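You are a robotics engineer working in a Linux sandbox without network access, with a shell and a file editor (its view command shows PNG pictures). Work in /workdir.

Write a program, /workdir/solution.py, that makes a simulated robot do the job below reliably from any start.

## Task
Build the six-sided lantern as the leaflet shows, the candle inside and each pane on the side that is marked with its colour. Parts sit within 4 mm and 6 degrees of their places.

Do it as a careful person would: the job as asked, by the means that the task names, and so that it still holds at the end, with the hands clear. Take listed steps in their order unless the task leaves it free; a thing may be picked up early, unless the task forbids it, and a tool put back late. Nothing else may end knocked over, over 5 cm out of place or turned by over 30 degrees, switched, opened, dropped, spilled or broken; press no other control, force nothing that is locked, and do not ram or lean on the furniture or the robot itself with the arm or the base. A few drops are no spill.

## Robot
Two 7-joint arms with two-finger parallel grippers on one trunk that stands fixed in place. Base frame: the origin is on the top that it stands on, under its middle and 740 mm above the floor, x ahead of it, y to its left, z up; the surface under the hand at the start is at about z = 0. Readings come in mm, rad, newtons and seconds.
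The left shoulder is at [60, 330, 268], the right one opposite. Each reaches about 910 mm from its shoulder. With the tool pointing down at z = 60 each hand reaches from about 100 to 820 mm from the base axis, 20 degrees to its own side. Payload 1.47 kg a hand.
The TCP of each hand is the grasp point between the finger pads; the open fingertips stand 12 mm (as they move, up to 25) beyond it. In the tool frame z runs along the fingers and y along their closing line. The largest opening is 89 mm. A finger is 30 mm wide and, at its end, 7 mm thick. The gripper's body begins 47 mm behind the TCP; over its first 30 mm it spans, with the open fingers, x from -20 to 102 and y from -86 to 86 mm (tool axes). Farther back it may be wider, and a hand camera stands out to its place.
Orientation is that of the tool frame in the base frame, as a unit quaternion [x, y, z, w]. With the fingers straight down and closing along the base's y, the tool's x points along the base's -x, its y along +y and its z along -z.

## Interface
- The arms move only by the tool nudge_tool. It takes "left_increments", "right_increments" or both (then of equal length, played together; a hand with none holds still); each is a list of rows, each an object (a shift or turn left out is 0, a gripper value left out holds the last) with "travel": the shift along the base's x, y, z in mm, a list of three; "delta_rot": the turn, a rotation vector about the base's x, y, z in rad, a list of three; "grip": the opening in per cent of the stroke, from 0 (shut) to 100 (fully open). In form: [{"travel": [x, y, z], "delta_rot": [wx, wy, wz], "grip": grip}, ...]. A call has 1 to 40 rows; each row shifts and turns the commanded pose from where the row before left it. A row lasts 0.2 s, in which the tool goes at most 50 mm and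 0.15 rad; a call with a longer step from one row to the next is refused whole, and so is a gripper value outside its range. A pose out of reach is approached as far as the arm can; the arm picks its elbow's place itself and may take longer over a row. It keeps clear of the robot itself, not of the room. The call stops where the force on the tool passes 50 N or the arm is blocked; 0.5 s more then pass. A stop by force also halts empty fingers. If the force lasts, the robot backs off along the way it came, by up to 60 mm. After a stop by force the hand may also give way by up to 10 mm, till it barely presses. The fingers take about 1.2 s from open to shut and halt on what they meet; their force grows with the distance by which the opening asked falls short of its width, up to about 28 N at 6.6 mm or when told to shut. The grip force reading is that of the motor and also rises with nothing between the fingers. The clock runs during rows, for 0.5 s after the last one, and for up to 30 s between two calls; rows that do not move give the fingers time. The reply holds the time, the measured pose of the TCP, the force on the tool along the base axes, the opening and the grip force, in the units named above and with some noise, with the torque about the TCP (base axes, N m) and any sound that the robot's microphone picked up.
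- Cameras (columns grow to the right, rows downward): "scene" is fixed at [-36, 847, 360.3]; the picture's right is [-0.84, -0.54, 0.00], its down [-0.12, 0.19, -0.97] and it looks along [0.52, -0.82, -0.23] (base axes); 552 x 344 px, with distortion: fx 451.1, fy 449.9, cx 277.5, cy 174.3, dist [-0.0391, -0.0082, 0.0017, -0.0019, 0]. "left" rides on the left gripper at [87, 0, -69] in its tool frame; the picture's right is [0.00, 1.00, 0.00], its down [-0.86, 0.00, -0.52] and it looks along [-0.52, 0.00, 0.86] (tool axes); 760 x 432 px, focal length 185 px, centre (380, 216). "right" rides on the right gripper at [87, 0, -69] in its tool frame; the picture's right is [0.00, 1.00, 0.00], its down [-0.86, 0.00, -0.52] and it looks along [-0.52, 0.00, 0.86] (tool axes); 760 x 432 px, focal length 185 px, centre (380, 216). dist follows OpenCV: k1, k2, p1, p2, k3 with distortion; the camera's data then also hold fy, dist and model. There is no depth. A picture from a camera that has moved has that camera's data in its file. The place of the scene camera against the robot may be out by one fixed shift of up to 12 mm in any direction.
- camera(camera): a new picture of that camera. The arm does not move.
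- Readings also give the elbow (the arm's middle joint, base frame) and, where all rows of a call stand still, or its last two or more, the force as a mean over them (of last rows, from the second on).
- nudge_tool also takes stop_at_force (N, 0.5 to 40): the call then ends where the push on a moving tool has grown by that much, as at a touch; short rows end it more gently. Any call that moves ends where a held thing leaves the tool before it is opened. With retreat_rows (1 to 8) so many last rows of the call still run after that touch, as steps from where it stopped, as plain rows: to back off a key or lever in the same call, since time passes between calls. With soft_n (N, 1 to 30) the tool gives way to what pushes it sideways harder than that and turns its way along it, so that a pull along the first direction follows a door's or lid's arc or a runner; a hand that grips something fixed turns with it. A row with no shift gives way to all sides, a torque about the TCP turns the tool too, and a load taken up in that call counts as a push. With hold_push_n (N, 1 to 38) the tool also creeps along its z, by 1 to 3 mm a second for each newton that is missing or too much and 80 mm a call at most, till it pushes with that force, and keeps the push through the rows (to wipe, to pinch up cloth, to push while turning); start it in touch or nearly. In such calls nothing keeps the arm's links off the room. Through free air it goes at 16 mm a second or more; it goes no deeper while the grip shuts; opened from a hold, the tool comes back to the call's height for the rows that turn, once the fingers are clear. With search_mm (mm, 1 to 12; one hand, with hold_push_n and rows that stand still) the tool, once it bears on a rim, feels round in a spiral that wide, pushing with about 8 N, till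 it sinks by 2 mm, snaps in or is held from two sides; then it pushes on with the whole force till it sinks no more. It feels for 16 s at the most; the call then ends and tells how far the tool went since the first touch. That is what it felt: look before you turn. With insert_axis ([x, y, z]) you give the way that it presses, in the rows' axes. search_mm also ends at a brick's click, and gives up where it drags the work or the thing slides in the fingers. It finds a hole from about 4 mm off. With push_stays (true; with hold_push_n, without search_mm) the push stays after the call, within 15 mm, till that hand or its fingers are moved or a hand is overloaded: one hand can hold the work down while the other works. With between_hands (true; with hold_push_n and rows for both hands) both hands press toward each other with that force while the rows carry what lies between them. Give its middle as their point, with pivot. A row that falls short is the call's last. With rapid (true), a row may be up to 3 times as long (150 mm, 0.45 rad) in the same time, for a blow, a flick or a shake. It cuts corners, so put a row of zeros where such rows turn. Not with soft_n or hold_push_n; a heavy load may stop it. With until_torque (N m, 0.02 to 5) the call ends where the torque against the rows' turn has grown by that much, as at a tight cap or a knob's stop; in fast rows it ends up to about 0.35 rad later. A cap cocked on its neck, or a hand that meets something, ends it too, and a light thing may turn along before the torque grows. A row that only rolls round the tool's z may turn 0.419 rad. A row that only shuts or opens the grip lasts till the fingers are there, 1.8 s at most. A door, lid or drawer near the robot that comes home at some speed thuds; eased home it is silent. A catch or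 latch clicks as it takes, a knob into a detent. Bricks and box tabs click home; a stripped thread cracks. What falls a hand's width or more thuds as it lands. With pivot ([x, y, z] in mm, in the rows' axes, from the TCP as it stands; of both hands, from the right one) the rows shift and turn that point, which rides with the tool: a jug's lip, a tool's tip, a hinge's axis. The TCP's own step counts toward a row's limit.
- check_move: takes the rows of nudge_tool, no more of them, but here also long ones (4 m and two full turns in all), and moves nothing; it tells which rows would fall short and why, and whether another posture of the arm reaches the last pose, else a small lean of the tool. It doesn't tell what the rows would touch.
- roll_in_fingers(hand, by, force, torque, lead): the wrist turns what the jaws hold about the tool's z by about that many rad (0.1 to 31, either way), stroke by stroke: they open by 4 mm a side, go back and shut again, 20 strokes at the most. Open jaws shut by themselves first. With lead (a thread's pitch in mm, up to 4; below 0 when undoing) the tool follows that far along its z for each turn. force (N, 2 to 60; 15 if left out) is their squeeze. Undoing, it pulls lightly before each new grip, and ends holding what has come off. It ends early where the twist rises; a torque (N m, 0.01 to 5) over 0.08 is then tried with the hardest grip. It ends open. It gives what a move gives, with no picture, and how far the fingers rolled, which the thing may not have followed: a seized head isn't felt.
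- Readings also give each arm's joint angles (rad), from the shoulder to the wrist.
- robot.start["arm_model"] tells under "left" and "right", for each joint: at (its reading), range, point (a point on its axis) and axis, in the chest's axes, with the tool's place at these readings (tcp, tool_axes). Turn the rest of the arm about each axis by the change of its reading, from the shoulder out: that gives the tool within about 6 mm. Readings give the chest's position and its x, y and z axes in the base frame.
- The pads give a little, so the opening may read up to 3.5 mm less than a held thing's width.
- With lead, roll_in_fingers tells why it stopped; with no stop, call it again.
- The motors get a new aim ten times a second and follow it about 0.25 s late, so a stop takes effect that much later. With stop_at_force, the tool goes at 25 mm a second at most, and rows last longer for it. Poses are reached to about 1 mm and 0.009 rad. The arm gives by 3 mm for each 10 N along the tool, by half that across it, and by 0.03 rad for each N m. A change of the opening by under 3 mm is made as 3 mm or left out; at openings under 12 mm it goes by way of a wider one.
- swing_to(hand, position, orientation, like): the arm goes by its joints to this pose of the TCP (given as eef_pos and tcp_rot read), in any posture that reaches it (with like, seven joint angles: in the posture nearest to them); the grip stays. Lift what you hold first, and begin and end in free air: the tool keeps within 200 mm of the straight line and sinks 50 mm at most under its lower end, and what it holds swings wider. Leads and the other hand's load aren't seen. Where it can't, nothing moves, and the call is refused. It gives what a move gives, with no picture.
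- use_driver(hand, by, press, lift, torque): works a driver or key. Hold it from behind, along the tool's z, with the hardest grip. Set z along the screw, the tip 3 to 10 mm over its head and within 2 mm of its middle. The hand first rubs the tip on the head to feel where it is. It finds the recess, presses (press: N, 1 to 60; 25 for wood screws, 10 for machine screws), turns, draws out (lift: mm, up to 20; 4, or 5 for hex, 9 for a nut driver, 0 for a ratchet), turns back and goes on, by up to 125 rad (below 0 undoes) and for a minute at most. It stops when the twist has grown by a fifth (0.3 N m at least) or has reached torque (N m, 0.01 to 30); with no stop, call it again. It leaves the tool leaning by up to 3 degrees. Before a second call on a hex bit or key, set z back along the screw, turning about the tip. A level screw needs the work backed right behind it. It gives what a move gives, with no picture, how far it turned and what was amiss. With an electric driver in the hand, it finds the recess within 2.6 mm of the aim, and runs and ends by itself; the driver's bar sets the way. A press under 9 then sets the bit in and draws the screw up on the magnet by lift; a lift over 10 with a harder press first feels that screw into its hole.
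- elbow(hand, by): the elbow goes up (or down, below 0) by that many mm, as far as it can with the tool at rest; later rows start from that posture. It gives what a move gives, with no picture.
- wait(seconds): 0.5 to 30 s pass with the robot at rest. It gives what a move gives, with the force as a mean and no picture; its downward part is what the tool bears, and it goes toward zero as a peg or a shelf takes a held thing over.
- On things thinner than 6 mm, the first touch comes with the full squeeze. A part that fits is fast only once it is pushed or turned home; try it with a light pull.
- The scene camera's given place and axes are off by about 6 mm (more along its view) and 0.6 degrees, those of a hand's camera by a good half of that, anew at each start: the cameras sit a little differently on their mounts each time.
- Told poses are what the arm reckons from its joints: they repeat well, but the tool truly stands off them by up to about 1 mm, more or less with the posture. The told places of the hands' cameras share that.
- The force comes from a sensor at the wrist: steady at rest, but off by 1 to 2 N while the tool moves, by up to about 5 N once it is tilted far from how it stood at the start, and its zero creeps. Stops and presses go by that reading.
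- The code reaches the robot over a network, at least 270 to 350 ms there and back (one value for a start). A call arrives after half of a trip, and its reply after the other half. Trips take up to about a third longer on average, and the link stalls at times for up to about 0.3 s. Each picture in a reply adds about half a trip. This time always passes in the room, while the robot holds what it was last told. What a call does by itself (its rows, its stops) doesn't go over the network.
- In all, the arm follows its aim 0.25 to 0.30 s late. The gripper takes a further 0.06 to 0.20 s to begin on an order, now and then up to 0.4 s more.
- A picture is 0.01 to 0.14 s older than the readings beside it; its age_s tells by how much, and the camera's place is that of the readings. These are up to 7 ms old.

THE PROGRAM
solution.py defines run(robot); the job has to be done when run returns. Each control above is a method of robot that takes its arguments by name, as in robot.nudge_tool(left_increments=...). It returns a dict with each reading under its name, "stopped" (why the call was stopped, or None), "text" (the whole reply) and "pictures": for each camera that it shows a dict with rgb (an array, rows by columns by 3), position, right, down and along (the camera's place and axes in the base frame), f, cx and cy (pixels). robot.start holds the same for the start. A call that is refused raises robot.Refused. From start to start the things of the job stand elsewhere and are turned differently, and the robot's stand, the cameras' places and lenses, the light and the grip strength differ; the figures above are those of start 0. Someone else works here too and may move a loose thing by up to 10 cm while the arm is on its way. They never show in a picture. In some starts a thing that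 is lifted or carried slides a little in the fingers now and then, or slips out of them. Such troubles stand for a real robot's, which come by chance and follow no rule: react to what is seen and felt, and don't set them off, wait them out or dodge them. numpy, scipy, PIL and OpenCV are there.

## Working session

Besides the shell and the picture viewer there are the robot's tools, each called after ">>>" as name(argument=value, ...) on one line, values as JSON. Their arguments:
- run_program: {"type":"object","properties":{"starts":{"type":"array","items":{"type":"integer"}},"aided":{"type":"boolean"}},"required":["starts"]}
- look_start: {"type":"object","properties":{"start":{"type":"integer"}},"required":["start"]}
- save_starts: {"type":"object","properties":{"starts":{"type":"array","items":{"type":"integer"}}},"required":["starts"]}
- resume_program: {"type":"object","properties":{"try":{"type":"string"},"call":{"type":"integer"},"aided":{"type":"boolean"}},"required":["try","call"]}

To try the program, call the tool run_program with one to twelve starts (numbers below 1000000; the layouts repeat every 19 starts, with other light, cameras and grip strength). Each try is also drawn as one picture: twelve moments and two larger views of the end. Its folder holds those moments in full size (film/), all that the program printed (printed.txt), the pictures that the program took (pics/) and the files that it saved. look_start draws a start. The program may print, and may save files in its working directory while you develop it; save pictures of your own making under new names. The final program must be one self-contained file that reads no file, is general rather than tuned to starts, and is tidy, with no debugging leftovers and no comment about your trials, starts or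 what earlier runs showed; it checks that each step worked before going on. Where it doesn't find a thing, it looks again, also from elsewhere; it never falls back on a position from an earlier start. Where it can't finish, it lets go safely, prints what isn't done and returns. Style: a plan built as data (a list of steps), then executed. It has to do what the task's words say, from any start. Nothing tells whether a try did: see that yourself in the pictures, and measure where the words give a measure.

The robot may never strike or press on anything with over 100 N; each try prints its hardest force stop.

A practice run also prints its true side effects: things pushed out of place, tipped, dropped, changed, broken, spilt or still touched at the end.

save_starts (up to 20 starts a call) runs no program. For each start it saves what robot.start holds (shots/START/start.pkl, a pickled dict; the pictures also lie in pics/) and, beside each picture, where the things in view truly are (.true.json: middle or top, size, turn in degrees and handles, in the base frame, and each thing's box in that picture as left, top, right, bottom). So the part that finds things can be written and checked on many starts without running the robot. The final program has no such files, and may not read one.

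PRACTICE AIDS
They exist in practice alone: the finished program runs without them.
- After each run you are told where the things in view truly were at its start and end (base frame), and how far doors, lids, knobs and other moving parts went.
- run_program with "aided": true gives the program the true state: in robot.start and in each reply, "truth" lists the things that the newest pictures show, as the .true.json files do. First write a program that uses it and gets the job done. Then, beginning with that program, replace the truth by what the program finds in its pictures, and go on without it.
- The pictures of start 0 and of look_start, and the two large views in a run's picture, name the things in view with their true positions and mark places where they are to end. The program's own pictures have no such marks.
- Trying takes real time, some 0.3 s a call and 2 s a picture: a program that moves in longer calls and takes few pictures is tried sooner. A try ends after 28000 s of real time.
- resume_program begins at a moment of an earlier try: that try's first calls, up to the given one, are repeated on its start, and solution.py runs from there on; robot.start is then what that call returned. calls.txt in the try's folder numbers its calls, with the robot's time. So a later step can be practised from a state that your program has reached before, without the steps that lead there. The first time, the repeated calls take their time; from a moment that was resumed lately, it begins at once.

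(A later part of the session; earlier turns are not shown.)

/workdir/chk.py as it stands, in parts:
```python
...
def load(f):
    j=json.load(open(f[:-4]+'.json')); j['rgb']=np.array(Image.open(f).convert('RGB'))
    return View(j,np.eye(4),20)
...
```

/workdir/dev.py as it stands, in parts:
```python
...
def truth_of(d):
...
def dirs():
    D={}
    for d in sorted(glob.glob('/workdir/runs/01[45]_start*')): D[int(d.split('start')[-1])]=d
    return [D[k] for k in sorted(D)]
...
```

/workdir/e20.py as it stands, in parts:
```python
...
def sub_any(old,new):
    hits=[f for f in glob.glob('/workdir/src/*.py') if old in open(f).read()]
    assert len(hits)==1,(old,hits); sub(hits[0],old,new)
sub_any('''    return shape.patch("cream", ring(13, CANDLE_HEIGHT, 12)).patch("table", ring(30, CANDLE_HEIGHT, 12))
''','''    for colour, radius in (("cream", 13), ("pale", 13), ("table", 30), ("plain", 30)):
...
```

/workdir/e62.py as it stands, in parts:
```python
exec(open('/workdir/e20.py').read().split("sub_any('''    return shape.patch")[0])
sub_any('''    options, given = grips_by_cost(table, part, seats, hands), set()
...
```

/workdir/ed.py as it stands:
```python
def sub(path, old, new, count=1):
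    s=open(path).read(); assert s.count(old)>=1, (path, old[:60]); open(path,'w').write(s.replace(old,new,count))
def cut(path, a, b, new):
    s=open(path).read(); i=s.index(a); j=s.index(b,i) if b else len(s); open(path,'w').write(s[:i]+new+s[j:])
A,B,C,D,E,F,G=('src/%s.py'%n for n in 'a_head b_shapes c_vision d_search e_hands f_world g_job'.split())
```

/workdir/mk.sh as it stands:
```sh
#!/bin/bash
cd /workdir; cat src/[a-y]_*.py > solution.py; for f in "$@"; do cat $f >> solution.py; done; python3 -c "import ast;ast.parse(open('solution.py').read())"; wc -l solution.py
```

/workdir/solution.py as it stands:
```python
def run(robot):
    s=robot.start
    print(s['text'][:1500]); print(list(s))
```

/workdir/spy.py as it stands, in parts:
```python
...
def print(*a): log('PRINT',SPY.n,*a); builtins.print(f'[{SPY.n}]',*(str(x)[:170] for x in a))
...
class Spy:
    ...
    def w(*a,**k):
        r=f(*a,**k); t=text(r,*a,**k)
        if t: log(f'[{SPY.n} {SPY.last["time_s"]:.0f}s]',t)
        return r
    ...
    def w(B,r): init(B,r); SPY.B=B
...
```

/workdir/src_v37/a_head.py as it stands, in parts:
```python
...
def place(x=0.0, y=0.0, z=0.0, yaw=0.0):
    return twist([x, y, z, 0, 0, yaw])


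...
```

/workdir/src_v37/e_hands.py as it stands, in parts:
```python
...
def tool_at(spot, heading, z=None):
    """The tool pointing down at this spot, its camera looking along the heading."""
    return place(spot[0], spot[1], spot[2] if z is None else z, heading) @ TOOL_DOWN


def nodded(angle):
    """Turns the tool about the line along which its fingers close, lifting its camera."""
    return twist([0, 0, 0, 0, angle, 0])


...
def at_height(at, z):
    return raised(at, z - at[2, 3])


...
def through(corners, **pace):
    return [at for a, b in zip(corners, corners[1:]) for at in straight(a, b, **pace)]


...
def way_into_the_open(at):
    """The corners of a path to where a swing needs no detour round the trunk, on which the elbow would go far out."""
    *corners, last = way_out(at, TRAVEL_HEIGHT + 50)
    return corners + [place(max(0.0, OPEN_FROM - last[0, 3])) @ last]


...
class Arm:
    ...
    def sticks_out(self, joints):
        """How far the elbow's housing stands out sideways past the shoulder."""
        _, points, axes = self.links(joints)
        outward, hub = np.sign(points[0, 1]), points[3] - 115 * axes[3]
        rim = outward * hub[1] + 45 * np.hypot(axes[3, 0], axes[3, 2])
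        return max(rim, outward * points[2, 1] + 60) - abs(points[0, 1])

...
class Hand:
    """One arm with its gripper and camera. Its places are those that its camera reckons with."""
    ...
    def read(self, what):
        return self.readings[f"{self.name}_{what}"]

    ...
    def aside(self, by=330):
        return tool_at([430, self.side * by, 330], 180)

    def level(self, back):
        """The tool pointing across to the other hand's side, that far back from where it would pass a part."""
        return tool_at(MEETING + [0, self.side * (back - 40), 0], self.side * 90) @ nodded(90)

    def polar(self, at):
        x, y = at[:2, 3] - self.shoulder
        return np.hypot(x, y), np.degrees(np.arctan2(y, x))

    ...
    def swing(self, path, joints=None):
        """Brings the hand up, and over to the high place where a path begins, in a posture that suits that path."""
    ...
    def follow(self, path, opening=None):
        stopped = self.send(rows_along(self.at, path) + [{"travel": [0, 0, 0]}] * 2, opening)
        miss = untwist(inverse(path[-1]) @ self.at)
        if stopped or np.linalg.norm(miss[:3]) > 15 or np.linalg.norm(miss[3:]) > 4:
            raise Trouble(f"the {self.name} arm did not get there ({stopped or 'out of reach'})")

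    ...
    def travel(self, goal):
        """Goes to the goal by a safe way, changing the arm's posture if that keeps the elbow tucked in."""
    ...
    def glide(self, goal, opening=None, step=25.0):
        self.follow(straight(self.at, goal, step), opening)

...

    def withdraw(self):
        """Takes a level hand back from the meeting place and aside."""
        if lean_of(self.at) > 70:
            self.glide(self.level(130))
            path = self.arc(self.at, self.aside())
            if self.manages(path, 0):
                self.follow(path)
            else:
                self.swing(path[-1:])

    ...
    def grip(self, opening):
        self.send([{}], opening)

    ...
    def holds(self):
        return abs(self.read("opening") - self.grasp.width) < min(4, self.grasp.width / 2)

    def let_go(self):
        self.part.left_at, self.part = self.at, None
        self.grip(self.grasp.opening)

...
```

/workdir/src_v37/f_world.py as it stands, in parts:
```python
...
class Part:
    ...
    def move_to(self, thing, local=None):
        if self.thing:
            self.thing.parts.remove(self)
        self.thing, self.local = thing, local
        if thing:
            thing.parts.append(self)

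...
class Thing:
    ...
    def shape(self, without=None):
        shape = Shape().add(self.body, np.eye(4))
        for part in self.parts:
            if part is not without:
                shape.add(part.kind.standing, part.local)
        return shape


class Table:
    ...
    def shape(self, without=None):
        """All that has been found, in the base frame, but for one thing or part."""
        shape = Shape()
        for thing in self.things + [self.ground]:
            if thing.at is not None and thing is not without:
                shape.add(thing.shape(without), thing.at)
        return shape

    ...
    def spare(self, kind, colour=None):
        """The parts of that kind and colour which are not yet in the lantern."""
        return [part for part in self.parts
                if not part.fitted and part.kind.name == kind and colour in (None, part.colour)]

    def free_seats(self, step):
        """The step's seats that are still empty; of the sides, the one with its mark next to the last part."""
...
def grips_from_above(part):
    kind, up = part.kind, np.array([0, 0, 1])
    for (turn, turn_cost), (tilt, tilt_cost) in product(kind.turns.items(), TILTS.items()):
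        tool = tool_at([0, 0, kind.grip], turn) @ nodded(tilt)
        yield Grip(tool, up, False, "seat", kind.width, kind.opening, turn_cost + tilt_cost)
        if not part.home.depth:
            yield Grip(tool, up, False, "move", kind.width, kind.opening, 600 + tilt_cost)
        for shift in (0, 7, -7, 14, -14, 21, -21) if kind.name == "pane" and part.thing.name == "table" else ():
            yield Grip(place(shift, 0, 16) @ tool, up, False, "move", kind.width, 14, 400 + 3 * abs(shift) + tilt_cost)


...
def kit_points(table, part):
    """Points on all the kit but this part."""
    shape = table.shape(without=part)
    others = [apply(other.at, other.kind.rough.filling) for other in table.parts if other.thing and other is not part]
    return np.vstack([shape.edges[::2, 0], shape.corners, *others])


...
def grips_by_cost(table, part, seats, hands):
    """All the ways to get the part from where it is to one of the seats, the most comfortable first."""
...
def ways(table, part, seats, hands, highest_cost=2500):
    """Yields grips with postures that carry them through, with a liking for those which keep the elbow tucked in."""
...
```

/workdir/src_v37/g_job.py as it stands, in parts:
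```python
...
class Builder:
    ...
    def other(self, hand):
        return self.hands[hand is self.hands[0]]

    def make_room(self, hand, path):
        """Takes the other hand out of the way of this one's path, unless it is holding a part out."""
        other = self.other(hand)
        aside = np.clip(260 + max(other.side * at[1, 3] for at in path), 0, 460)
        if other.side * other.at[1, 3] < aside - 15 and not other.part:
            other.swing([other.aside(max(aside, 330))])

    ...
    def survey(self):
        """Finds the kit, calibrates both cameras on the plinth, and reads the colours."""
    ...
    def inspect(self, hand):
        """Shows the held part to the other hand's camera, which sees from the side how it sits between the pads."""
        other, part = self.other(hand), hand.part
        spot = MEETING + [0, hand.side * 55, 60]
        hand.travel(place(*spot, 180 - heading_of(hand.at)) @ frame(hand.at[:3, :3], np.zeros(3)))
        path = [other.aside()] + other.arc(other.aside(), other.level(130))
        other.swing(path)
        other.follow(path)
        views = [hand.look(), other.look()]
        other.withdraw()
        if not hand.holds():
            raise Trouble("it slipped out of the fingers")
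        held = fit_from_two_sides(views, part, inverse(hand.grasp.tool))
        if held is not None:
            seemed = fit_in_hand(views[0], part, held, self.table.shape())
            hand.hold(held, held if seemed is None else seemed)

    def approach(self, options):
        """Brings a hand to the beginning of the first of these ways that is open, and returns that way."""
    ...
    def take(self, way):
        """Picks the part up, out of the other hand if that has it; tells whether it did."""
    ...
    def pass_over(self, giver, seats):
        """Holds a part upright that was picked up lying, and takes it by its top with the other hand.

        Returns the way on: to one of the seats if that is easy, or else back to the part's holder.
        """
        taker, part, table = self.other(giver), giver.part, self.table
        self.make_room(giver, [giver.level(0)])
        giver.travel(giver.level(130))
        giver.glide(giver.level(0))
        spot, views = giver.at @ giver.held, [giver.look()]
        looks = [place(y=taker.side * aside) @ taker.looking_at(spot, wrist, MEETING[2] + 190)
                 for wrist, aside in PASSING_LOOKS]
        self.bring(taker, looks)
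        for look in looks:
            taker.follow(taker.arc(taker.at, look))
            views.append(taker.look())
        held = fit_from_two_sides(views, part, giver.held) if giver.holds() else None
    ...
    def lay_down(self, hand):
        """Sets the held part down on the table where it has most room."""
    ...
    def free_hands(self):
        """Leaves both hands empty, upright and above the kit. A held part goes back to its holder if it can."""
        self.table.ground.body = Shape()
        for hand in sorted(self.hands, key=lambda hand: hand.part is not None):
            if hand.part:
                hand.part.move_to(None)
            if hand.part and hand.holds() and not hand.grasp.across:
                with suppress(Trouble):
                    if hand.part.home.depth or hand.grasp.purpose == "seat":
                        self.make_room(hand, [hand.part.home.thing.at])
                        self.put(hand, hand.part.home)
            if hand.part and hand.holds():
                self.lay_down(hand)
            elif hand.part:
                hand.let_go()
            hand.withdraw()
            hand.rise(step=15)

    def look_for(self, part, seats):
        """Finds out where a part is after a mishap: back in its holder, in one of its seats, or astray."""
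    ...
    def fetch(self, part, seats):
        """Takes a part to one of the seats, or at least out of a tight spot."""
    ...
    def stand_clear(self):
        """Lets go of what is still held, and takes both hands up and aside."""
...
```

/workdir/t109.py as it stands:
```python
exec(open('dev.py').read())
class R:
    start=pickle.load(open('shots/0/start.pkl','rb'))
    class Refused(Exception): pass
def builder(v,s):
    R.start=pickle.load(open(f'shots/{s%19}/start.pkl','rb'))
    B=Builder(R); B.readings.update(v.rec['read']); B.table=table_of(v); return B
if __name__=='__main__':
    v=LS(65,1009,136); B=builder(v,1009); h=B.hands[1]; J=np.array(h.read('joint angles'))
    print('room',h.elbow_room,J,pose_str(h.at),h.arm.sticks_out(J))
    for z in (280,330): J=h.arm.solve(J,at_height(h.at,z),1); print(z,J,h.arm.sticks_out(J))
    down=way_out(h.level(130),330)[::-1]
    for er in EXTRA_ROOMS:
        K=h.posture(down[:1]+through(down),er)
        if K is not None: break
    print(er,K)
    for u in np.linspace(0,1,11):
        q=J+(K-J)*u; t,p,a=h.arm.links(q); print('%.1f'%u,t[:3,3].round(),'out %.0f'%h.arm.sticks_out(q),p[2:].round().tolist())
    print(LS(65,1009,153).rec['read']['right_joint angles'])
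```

```bash
cd /workdir && export OMP_NUM_THREADS=1 && cat > e63.py <<'E'
exec(open('/workdir/e20.py').read().split("sub_any('''    return shape.patch")[0])
sub_any('''    def withdraw(self):
''','''    def come_level(self):
        """Points the hand across the meeting place. It swings pointing down, as a swing that tilts may go far out."""
        path = [self.aside()] + self.arc(self.aside(), self.level(130))
        if self.part:
            self.follow(through(way_into_the_open(self.at), step=25))
        self.swing(path)
        self.follow(path)

    def withdraw(self):
''')
sub_any('''        path = [other.aside()] + other.arc(other.aside(), other.level(130))
        other.swing(path)
        other.follow(path)
''','''        other.come_level()
''')
sub_any('''        giver.travel(giver.level(130))
''','''        giver.come_level()
''')
sub_any('''            if hand.part and hand.holds():
                self.lay_down(hand)
''','''            if hand.part and hand.holds():
                hand.withdraw()
                self.lay_down(hand)
''')
E
python e63.py; grep -n "def free_hands" -A22 src/g_job.py; cat inject.py; echo ------; cat inject0.py; awk 'length>120' src/*.py
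```

```text
307:    def free_hands(self):
308-        """Leaves both hands empty, upright and above the kit. A held part goes back to its holder if it can."""
309-        self.table.ground.body = Shape()
310-        for hand in sorted(self.hands, key=lambda hand: hand.part is not None):
311-            if hand.part:
312-                hand.part.move_to(None)
313-            if hand.part and hand.holds() and not hand.grasp.across:
314-                with suppress(Trouble):
315-                    if hand.part.home.depth or hand.grasp.purpose == "seat":
316-                        self.make_room(hand, [hand.part.home.thing.at])
317-                        self.put(hand, hand.part.home)
318-            if hand.part and hand.holds():
319-                hand.withdraw()
320-                self.lay_down(hand)
321-            elif hand.part:
322-                hand.let_go()
323-            hand.withdraw()
324-            hand.rise(step=15)
325-
326-    def look_for(self, part, seats):
327-        """Finds out where a part is after a mishap: back in its holder, in one of its seats, or astray."""
328-        self.free_hands()
329-        spot = part.left_at = part.middle if part.thing else part.left_at

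# ======== development faults
put0=Builder.put; DONE=set(); PICK={}
def put(B,hand,seat):
    n=sum(p.fitted for p in B.table.parts)
    if not PICK:
        rng=np.random.default_rng(int(abs(B.table.plinth.at[0,3])*1000))
        PICK.update(rng=rng,drops={int(rng.integers(1,7)),int(rng.integers(7,10)),int(rng.integers(10,13)),int(rng.choice([0,13,rng.integers(1,7)]))})
    if n not in DONE and seat.thing is B.table.plinth:
        DONE.add(n); rng=PICK['rng']
        if n in PICK['drops']:
            end=at_height(seat.thing.at@seat.local@inverse(hand.held),280)
            path=hand.arc(hand.at,end); u=rng.uniform(-0.2,1.1); k=max(0,int(min(u,1)*len(path))-2)
            rows=rows_along(hand.at,path); still=[{"travel":[0,0,0]}]
            hand.send(rows[:k]+[dict(r,grip=min(100,(hand.grasp.width+14)/0.89)) for r in (rows[k:k+4] if u>0 else still*3)])
            hand.grip(hand.grasp.opening)
            raise Trouble('INJECTED DROP u %.2f'%u)
    return put0(B,hand,seat)
Builder.put=put
------

# ======== development faults
put0=Builder.put; DONE=set(); PICK={}
def put(B,hand,seat):
    n=sum(p.fitted for p in B.table.parts)
    if not PICK:
        rng=np.random.default_rng(int(abs(B.table.plinth.at[0,3])*1000))
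        PICK.update(rng=rng,drops={int(rng.integers(1,7)),int(rng.integers(7,10)),int(rng.integers(10,13)),0})
    if n not in DONE and seat.thing is B.table.plinth:
        DONE.add(n); rng=PICK['rng']
        if n in PICK['drops']:
            end=at_height(seat.thing.at@seat.local@inverse(hand.held),280)
            path=hand.arc(hand.at,end); u=rng.uniform(-0.2,1.1); k=max(0,int(min(u,1)*len(path))-2)
            rows=rows_along(hand.at,path); still=[{"travel":[0,0,0]}]
            hand.send(rows[:k]+[dict(r,grip=min(100,(hand.grasp.width+14)/0.89)) for r in (rows[k:k+4] if u>0 else still*3)])
            hand.grip(hand.grasp.opening)
            raise Trouble('INJECTED DROP u %.2f'%u)
    return put0(B,hand,seat)
Builder.put=put
```

```bash
cd /workdir && cat > probe3.py <<'E'


def run0(robot):
    B=Builder(robot); B.survey(); T=B.table; rng=np.random.default_rng(int(T.plinth.at[0,3]))
    for k,part in enumerate([T.spare('pane')[0],T.spare('post')[0],T.spare('pane')[3]]):
        seats=[part.home]
        way=B.approach(ways(T,part,seats,B.hands))
        while not B.take(way): way=B.approach(ways(T,part,seats,B.hands))
        h=way.hand; tree=cKDTree(kit_points(T,part)[:,:2])
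        C=[c for c in rng.uniform([210,-270],[420,0],(300,2)) if tree.query(c)[0]>85 and np.hypot(c[0]-60,c[1]+330)>220]
        at=place(*C[0]); goal=tool_at([*C[0],280],h.polar(at)[1]+180+rng.uniform(-60,60))@nodded(25)
        B.make_room(h,[goal]); h.travel(goal); h.glide(at_height(h.at,115)); h.let_go(); part.in_doubt=True
        try:
            for _ in range(3):
                B.look_for(part,seats)
                if part.thing is not T.ground: break
                if k==2 and not _:
                    take0=B.take; B.take=lambda w:take0(w) if w.grip.purpose!='seat' else False
                try: B.fetch(part,seats)
                except NoWay: raise
                except Trouble as t: print('TROUBLE',t)
                B.__dict__.pop('take',None)
                if part.thing is part.home.thing: break
        except Trouble as t: print('GAVE UP',t)
        print('RESULT',k,part.thing and part.thing.name)
    B.stand_clear()
E
cat >> probe3.py <<'E'
_cl=Hand.come_level
def cl(h):
    _cl(h); print('LEVEL',h.name,bool(h.part),'out %.0f'%h.arm.sticks_out(np.array(h.read('joint angles'))))
Hand.come_level=cl
E
./mk.sh probe3.py spy.py
```

```text
2164 solution.py
```

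>>> run_program(starts=[1012,1009], aided=true)

```text
start 1012: the program crashed; ended at 90 s after 43 calls; force stops 0; side effects: hex pane3 is still touched; picture: runs/078_start1012/film.png
truly, at the start (base frame, mm): lantern plinth middle [319.0, 146.0, 11.0], turned 169.0 degrees; lantern post middle [209.0, 437.0, 70.0], turned -73.0 degrees; lantern post middle [225.0, 385.0, 70.0], turned -73.0 degrees; lantern post middle [241.0, 332.0, 70.0], turned -73.0 degrees; lantern post middle [266.0, 455.0, 70.0], turned -73.0 degrees; lantern post middle [283.0, 402.0, 70.0], turned -73.0 degrees; lantern post middle [299.0, 350.0, 70.0], turned -73.0 degrees; orange pane middle [353.0, -1.0, 62.0], turned -109.0 degrees; green pane middle [404.0, -19.0, 62.0], turned -109.0 degrees; blue pane middle [325.0, -80.0, 62.0], turned -109.0 degrees; orange pane middle [429.0, -117.0, 62.0], turned -109.0 degrees; green pane middle [453.0, -36.0, 62.0], turned -109.0 degrees; blue pane middle [377.0, -98.0, 62.0], turned -109.0 degrees; lantern roof middle [451.0, 418.0, 51.0], turned 23.0 degrees; leaflet middle [609.0, 45.0, 133.0], turned -93.0 degrees; post holder middle [254.0, 393.0, 11.0], turned -73.0 degrees
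truly, at the end (base frame, mm): lantern plinth middle [319.0, 146.0, 11.0], turned 169.0 degrees; lantern post middle [209.0, 437.0, 70.0], turned -73.0 degrees; lantern post middle [225.0, 385.0, 70.0], turned -73.0 degrees; lantern post middle [241.0, 332.0, 70.0], turned -73.0 degrees; lantern post middle [266.0, 455.0, 70.0], turned -73.0 degrees; lantern post middle [283.0, 402.0, 70.0], turned -73.0 degrees; lantern post middle [299.0, 350.0, 70.0], turned -73.0 degrees; orange pane middle [353.0, -1.0, 62.0], turned -109.0 degrees; green pane middle [404.0, -19.0, 62.0], turned -109.0 degrees; blue pane middle [325.0, -80.0, 62.0], turned -109.0 degrees; orange pane middle [359.0, -144.0, 243.0], turned -141.0 degrees; green pane middle [453.0, -36.0, 62.0], turned -109.0 degrees; blue pane middle [377.0, -98.0, 62.0], turned -109.0 degrees; flameless votive middle [139.0, 134.0, 34.0], turned -145.0 degrees; lantern roof middle [451.0, 418.0, 51.0], turned 23.0 degrees; pane holder middle [389.0, -58.0, 12.0], turned -109.0 degrees
[43] stopped follow<travel<_run_code stopped in row 9 (right hand): the arm was blocked (forearm on somethi [353.9, -147.9, 278.4]
[43] LEANT follow<travel<_run_code
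Traceback (most recent call last):
  File "solution.py", line 2162, in run
    try: run0(SPY)
         ~~~~^^^^^
  File "solution.py", line 2065, in run0
    B.make_room(h,[goal]); h.travel(goal); h.glide(at_height(h.at,115)); h.let_go(); part.in_doubt=True
                           ~~~~~~~~^^^^^^
  File "solution.py", line 1020, in travel
    return self.follow(path)
           ~~~~~~~~~~~^^^^^^
  File "solution.py", line 1008, in follow
    raise Trouble(f"the {self.name} arm did not get there ({stopped or 'out of reach'})")
<run_path>.Trouble: the right arm did not get there (stopped in row 9 (right hand): the arm was blocked (forearm on something outside); the commanded pose is now the measured one)

start 1009: the program crashed; ended at 702 s after 296 calls; force stops 0; side effects: hex pane4 is still touched; picture: runs/078_start1009/film.png
truly, at the start (base frame, mm): lantern plinth middle [276.0, 156.0, 11.0], turned 23.0 degrees; lantern post middle [235.0, 421.0, 70.0], turned -90.0 degrees; lantern post middle [235.0, 366.0, 70.0], turned -90.0 degrees; lantern post middle [234.0, 311.0, 70.0], turned -90.0 degrees; lantern post middle [295.0, 421.0, 70.0], turned -90.0 degrees; lantern post middle [295.0, 366.0, 70.0], turned -90.0 degrees; lantern post middle [294.0, 311.0, 70.0], turned -90.0 degrees; orange pane middle [238.0, -1.0, 62.0], turned -100.0 degrees; green pane middle [293.0, -10.0, 62.0], turned -100.0 degrees; blue pane middle [224.0, -84.0, 62.0], turned -100.0 degrees; orange pane middle [333.0, -102.0, 62.0], turned -100.0 degrees; green pane middle [343.0, -19.0, 62.0], turned -100.0 degrees; blue pane middle [279.0, -93.0, 62.0], turned -100.0 degrees; flameless votive middle [419.0, 41.0, 34.0], turned 80.0 degrees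; lantern roof middle [476.0, 462.0, 51.0], turned 178.0 degrees; leaflet middle [629.0, 100.0, 133.0], turned -90.0 degrees
truly, at the end (base frame, mm): lantern plinth middle [276.0, 156.0, 11.0], turned 23.0 degrees; lantern post middle [235.0, 422.0, 70.0], turned -92.0 degrees; lantern post middle [235.0, 366.0, 70.0], turned -91.0 degrees; lantern post middle [234.0, 311.0, 70.0], turned -91.0 degrees; lantern post middle [295.0, 421.0, 70.0], turned -91.0 degrees; lantern post middle [295.0, 366.0, 70.0], turned -91.0 degrees; lantern post middle [294.0, 311.0, 70.0], turned -91.0 degrees; orange pane middle [238.0, -1.0, 62.0], turned -100.0 degrees; green pane middle [292.0, -10.0, 62.0], turned -100.0 degrees; blue pane middle [224.0, -84.0, 62.0], turned -100.0 degrees; orange pane middle [327.0, -101.0, 62.0], turned -100.0 degrees; green pane middle [338.0, -135.0, 305.0], turned -105.0 degrees; blue pane middle [278.0, -93.0, 62.0], turned -100.0 degrees; flameless votive middle [419.0, 41.0, 34.0], turned 80.0 degrees; lantern roof middle [476.0, 462.0, 51.0], turned 178.0 degrees; post holder middle [265.0, 366.0, 11.0], turned -91.0 degrees
0. -251.   26.] err [-1.  -0.5 -0.5] lean 90.0/90 yaw 146/57') 
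[62] WAY pass right cost 300 lean 0
[75] LEVEL right True out 116
[84] TWO SIDES pane s0.38 [   0.3   -0.7  110.2 -179.8   -2.1   -0.2] [421.  49. 258.] err [-0.7  0.1 -2.1] lean 0.3/180 yaw -91/90
[86] WAY seat left cost 80 lean 20
[100] TROUBLE the fingers did not get hold of it
[121] FOUND ('table', '[ 401. -211.   26.] err [-1.2 -0.2 -0.5] lean 90.0/90 yaw -64/111') 
[123] WAY pass right cost 300 lean 0
[136] LEVEL right True out 116
[145] TWO SIDES pane s0.38 [  -0.4   -0.7  109.7 -179.8   -1.9   -0.7] [421.  50. 258.] err [-1.4 -0.1 -1.9] lean 0.7/180 yaw -91/90
[147] WAY seat left cost 60 lean 19
[167] LEVEL right False out 116
[171] TWO SIDES pane s0.53 [ 1.2  0.3  1.9 -0.1 -0.5  0.9] [419.  54. 276.] err [-1.  -0.3  0.6] lean 0.5/180 yaw -179/0
[176] LEVEL right False out 116
[180] TWO SIDES pane s0.42 [ 3.2  0.4 -1.7  0.5 -2.   0.1] [419.  55. 272.] err [-1.2 -0.1  0. ] lean 1.5/178 yaw -180/0
[191] RESULT 0 pane holder
[228] FOUND ('table', '[ 303. -223.    9.] err [-0.9  0.4 -0. ] lean 90.0/90 yaw -147/-147') 
[230] WAY pass right cost 311 lean 0
[243] LEVEL right True out 115
[252] TWO SIDES post s0.39 [-0.3  0.4 -1.2  0.4  0.3 -0. ] [419.  58. 266.] err [-1.9 -0.3 -0.1] lean 0.7/0 yaw 147/91
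[254] WAY seat left cost 60 lean 0
[281] RESULT 1 post holder
[296] stopped swing<travel<_run_code stopped (right hand): the arm was blocked (forearm on something outsid [336.3, -141.5, 342.9]
[296] LEANT swing<travel<_run_code
Traceback (most recent call last):
  File "solution.py", line 2162, in run
    try: run0(SPY)
         ~~~~^^^^^
  File "solution.py", line 2065, in run0
    B.make_room(h,[goal]); h.travel(goal); h.glide(at_height(h.at,115)); h.let_go(); part.in_doubt=True
                           ~~~~~~~~^^^^^^
  File "solution.py", line 1024, in travel
    self.swing(down, joints)
    ~~~~~~~~~~^^^^^^^^^^^^^^
  File "solution.py", line 2117, in w
    r=f(*a,**k); t=text(r,*a,**k)
  File "solution.py", line 991, in swing
    raise Trouble(f"the {self.name} arm did not get there ({reply['stopped']})")
<run_path>.Trouble: the right arm did not get there (stopped (right hand): the arm was blocked (forearm on something outside); the commanded pose is now the measured one)
```

```bash
cd /workdir && sed -e "s/\[T.spare('pane')\[0\],T.spare('post')\[0\],T.spare('pane')\[3\]\]/[T.spare('post')[1],T.spare('post')[4]]/" -e "s/rng.uniform(\[210,-270\],\[420,0\],(300,2))/rng.uniform([210,150],[430,450],(600,2))/" -e "s/c\[1\]+330/c[1]-330/" -e "s/nodded(25)/nodded(-25)/" -e "s/k==2 and not _/k==1 and not _/" -e "s/>85 and/>75 and/" probe3.py > probe4.py && ./mk.sh probe4.py spy.py
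```

```text
2164 solution.py
```

>>> run_program(starts=[1014], aided=true)

```text
start 1014: the program ran to its end; ended at 789 s after 332 calls; force stops 0; side effects: none; picture: runs/079_start1014/film.png
truly, at the start (base frame, mm): lantern plinth middle [416.0, -73.0, 11.0], turned 37.0 degrees; lantern post middle [302.0, 247.0, 70.0], turned -107.0 degrees; lantern post middle [286.0, 195.0, 70.0], turned -107.0 degrees; lantern post middle [270.0, 142.0, 70.0], turned -107.0 degrees; lantern post middle [360.0, 230.0, 70.0], turned -107.0 degrees; lantern post middle [343.0, 177.0, 70.0], turned -107.0 degrees; lantern post middle [327.0, 124.0, 70.0], turned -107.0 degrees; orange pane middle [321.0, -291.0, 62.0], turned -62.0 degrees; green pane middle [370.0, -265.0, 62.0], turned -62.0 degrees; blue pane middle [361.0, -365.0, 62.0], turned -62.0 degrees; orange pane middle [458.0, -312.0, 62.0], turned -62.0 degrees; green pane middle [415.0, -240.0, 62.0], turned -62.0 degrees; blue pane middle [410.0, -338.0, 62.0], turned -62.0 degrees; flameless votive middle [249.0, 34.0, 34.0], turned 75.0 degrees; lantern roof middle [508.0, 258.0, 51.0], turned 140.0 degrees; pane holder middle [388.0, -302.0, 12.0], turned -62.0 degrees
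truly, at the end (base frame, mm): lantern plinth middle [416.0, -73.0, 11.0], turned 37.0 degrees; lantern post middle [302.0, 247.0, 70.0], turned -107.0 degrees; lantern post middle [286.0, 194.0, 70.0], turned -105.0 degrees; lantern post middle [270.0, 142.0, 70.0], turned -107.0 degrees; lantern post middle [360.0, 230.0, 70.0], turned -107.0 degrees; lantern post middle [344.0, 177.0, 70.0], turned -107.0 degrees; lantern post middle [327.0, 125.0, 70.0], turned -107.0 degrees; orange pane middle [321.0, -291.0, 62.0], turned -62.0 degrees; green pane middle [370.0, -265.0, 62.0], turned -62.0 degrees; blue pane middle [361.0, -365.0, 62.0], turned -62.0 degrees; orange pane middle [458.0, -312.0, 62.0], turned -62.0 degrees; green pane middle [415.0, -240.0, 62.0], turned -62.0 degrees; blue pane middle [410.0, -338.0, 62.0], turned -62.0 degrees; flameless votive middle [249.0, 34.0, 34.0], turned 75.0 degrees; lantern roof middle [508.0, 258.0, 51.0], turned 140.0 degrees; pane holder middle [388.0, -302.0, 12.0], turned -62.0 degrees
[59] FOUND ('table', '[350. 384.   9.] err [ 1.5  1.9 -0.2] lean 90.0/90 yaw -50/129') 
[61] WAY pass left cost 311 lean 0
[75] LEVEL left True out 59
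[84] TWO SIDES post s0.41 [-0.8 -2.3 -0.4 -0.  -0.4  0. ] [420. -54. 266.] err [ 0.4  1.8 -1.3] lean 0.5/0 yaw -163/-88
[86] WAY seat right cost 0 lean 1
[107] LEVEL left False out 59
[111] TWO SIDES post s0.34 [ 1.5 -1.5 -6.5 -0.7 -1.  -0. ] [419. -54. 259.] err [-0.1  2.6 -7.3] lean 0.8/1 yaw -149/-148
[124] JAM post None
[134] LEVEL left False out 59
[138] TWO SIDES post s0.35 [ 3.5 -2.6 -8.5 -1.4 -2.6  0. ] [420. -54. 257.] err [-0.  2. -9.] lean 1.9/0 yaw -150/-149
[147] LEVEL left False out 59
[151] TWO SIDES post s0.28 [ 1.  -1.8  0.5 -0.6 -0.4  0. ] [421. -54. 266.] err [-0.   2.8 -0.2] lean 2.5/2 yaw -150/-149
[165] RESULT 0 post holder
[200] FOUND ('table', '[352. 400.   9.] err [ 2.3  0.3 -0. ] lean 90.0/90 yaw 61/61') 
[202] WAY pass left cost 322 lean 0
[216] LEVEL left True out 59
[225] TWO SIDES post s0.32 [-1.1  1.9  0.  -0.   0.5 -0. ] [420. -55. 278.] err [ 0.2  2.2 -1.6] lean 0.4/0 yaw -31/-89
[227] WAY seat right cost 0 lean 0
[229] WAY seat right cost 0 lean 0
[231] WAY seat right cost 0 lean 0
[231] TROUBLE the other hand cannot take it
[253] FOUND ('table', '[ 254. -153.    9.] err [ 0.5  2.1 -0.1] lean 90.0/90 yaw -65/115') 
[255] WAY move right cost 600 lean 0
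[259] TROUBLE it is not where it was seen
[274] FOUND ('table', '[258. -68.   9.] err [ 0.9  2.6 -0.2] lean 90.0/90 yaw -60/120') 
[277] WAY pass left cost 300 lean 0
[290] LEVEL left True out 59
[299] TWO SIDES post s0.40 [ 1.3  0.6 -0.6  0.4  0.3  0. ] [420. -55. 254.] err [ 0.7  1.8 -1.8] lean 0.2/0 yaw 71/-93
[301] WAY seat right cost 40 lean 10
[329] RESULT 1 post holder
time 788.7 cpu 134
```

```bash
cd /workdir && export OMP_NUM_THREADS=1 && cat > e64.py <<'E'
exec(open('/workdir/e20.py').read().split("sub_any('''    return shape.patch")[0])
sub_any('''kind.opening, 600 + tilt_cost)''','''kind.opening, 600 * (1 + len(part.laid_at)) + tilt_cost)''')
sub_any('''    """The corners of a path to where a swing needs no detour round the trunk, on which the elbow would go far out."""''',
'''    """The corners of a path up and away from the trunk, to where a swing has room."""''')
E
python e64.py; awk 'length>120' src/*.py; cat > t113.py <<'E'
exec(open('t109.py').read().split("if __name__")[0])
import time
D=dirs(); half=int(sys.argv[1])
for s,d in list(enumerate(D))[half::2]:
    st=int(d.split('start')[-1]); R.start=pickle.load(open(f'shots/{st%19}/start.pkl','rb')); B=Builder(R); T=B.table; tr=truth_of(d)
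    for h in B.hands: h.elbow_room=130
    for th,k in zip(T.things,('plinth','roof','posts','panes','candle')): th.at=tr[k]
    out=[]
    for kind,step in (('candle',PLAN[0]),('roof',PLAN[-1])):
        if kind=='roof':
            for p,at in zip(T.spare('candle')+T.spare('post')+T.spare('pane'),PLAN[0].seats+list(SOCKETS)+list(SIDES)): p.move_to(T.plinth,at); p.fitted=True
        part=T.spare(kind)[0]; seats=T.free_seats(step); O=grips_by_cost(T,part,seats,B.hands)
        W=list(islice(ways(T,part,seats,B.hands),3))
        cost={id(o[2]):o[0] for o in O}
        out.append(f"{kind}: "+' '.join(w.grip.purpose+'/'+w.hand.name[0]+'/%.0f'%w.hand.arm.sticks_out(w.joints) for w in W)+'  best seat %.0f move %.0f'%(min(o[0] for o in O if o[3]),min(o[0] for o in O if not o[3])))
    print(st%19,' | '.join(out),flush=True)
E
(timeout 500 python t113.py 0 > a0.txt & timeout 500 python t113.py 1 > a1.txt; wait); cat a0.txt a1.txt | sort -n
```

```text
1 candle: seat/l/48 seat/l/48 seat/l/86  best seat 238 move 681 | roof: seat/l/32 seat/l/32 seat/l/32  best seat 59 move 680
2 candle: seat/l/65 seat/l/65 seat/l/65  best seat 254 move 715 | roof: seat/l/48 seat/l/48 seat/l/48  best seat 64 move 690
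3 candle: seat/r/119 seat/l/114 seat/l/114  best seat 278 move 680 | roof: seat/l/55 seat/l/55 seat/l/55  best seat 105 move 682
4 candle: seat/l/87 seat/l/87 seat/l/87  best seat 266 move 650 | roof: seat/l/79 seat/l/79 seat/l/79  best seat 87 move 682
5 candle: seat/l/113 seat/l/115 seat/l/118  best seat 244 move 643 | roof: seat/l/43 seat/l/43 seat/l/43  best seat 68 move 682
6 candle: move/l/110 move/l/98 seat/l/183  best seat 376 move 658 | roof: seat/l/59 seat/l/59 seat/l/59  best seat 108 move 703
7 candle: seat/l/96 seat/l/96 seat/l/96  best seat 285 move 672 | roof: seat/l/64 seat/l/64 seat/l/64  best seat 110 move 691
9 candle: seat/r/127 seat/r/127 seat/r/127  best seat 286 move 677 | roof: seat/l/64 seat/l/64 seat/l/64  best seat 90 move 681
10 candle: seat/r/128 seat/r/128 seat/r/128  best seat 272 move 667 | roof: seat/l/45 seat/l/45 seat/l/45  best seat 87 move 673
11 candle: seat/l/78 seat/l/78 seat/l/78  best seat 258 move 691 | roof: seat/l/58 seat/l/58 seat/l/58  best seat 82 move 698
12 candle: seat/l/130 seat/l/130 seat/l/130  best seat 264 move 663 | roof: seat/l/56 seat/l/56 seat/l/56  best seat 89 move 710
13 candle: seat/r/105 seat/r/105 seat/r/105  best seat 278 move 663 | roof: seat/l/49 seat/l/49 seat/l/49  best seat 91 move 680
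14 candle: seat/r/115 seat/r/115 seat/r/115  best seat 264 move 698 | roof: seat/l/60 seat/l/60 seat/l/60  best seat 82 move 695
15 candle: seat/l/67 seat/l/67 seat/l/67  best seat 256 move 693 | roof: seat/l/60 seat/l/60 seat/l/60  best seat 80 move 692
16 candle: seat/l/65 seat/r/6 seat/l/68  best seat 333 move 774 | roof: seat/l/62 seat/l/62 seat/l/62  best seat 86 move 692
17 candle: seat/l/100 seat/l/100 seat/l/100  best seat 267 move 647 | roof: seat/l/59 seat/l/59 seat/l/59  best seat 90 move 687
```

```bash
cd /workdir && ./mk.sh && awk 'length>120' solution.py; cp solution.py sol_v38.py; rm -rf src_v38; cp -r src src_v38; python -m pyflakes solution.py 2>&1 | head; diff sol_v36.py solution.py
```

```text
2053 solution.py
python3.13: No module named pyflakes
844c844
<     """The corners of a path to where a swing needs no detour round the trunk, on which the elbow would go far out."""
---
>     """The corners of a path up and away from the trunk, to where a swing has room."""
1072a1073,1080
>     def come_level(self):
>         """Points the hand across the meeting place. It swings pointing down, as a swing that tilts may go far out."""
>         path = [self.aside()] + self.arc(self.aside(), self.level(130))
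>         if self.part:
>             self.follow(through(way_into_the_open(self.at), step=25))
>         self.swing(path)
>         self.follow(path)
> 
1417a1426,1427
>         if not part.home.depth:
>             yield Grip(tool, up, False, "move", kind.width, kind.opening, 600 * (1 + len(part.laid_at)) + tilt_cost)
1533,1534c1543,1544
<     """Yields the grips that an arm can carry through, with a liking for those which keep its elbow tucked in."""
<     options, given = grips_by_cost(table, part, seats, hands), set()
---
>     """Yields grips with postures that carry them through, with a liking for those which keep the elbow tucked in."""
>     options, given = grips_by_cost(table, part, seats, hands), {}
1542,1544c1552,1554
<         joints = hand.posture(path + onward, extra_room) if cost < highest_cost and k not in given else None
<         if joints is not None:
<             given.add(k)
---
>         joints = hand.posture(path + onward, extra_room) if cost < highest_cost else None
>         if joints is not None and not np.array_equal(joints, given.get(k)):
>             given[k] = joints
1757,1759c1767
<         path = [other.aside()] + other.arc(other.aside(), other.level(130))
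<         other.swing(path)
<         other.follow(path)
---
>         other.come_level()
1771c1779
<         for way in islice(options, 20):
---
>         for way in islice(options, 40):
1825c1833
<         giver.travel(giver.level(130))
---
>         giver.come_level()
1929,1930c1937,1939
<                     self.make_room(hand, [hand.part.home.thing.at])
<                     self.put(hand, hand.part.home)
---
>                     if hand.part.home.depth or hand.grasp.purpose == "seat":
>                         self.make_room(hand, [hand.part.home.thing.at])
>                         self.put(hand, hand.part.home)
1931a1941
>                 hand.withdraw()
```

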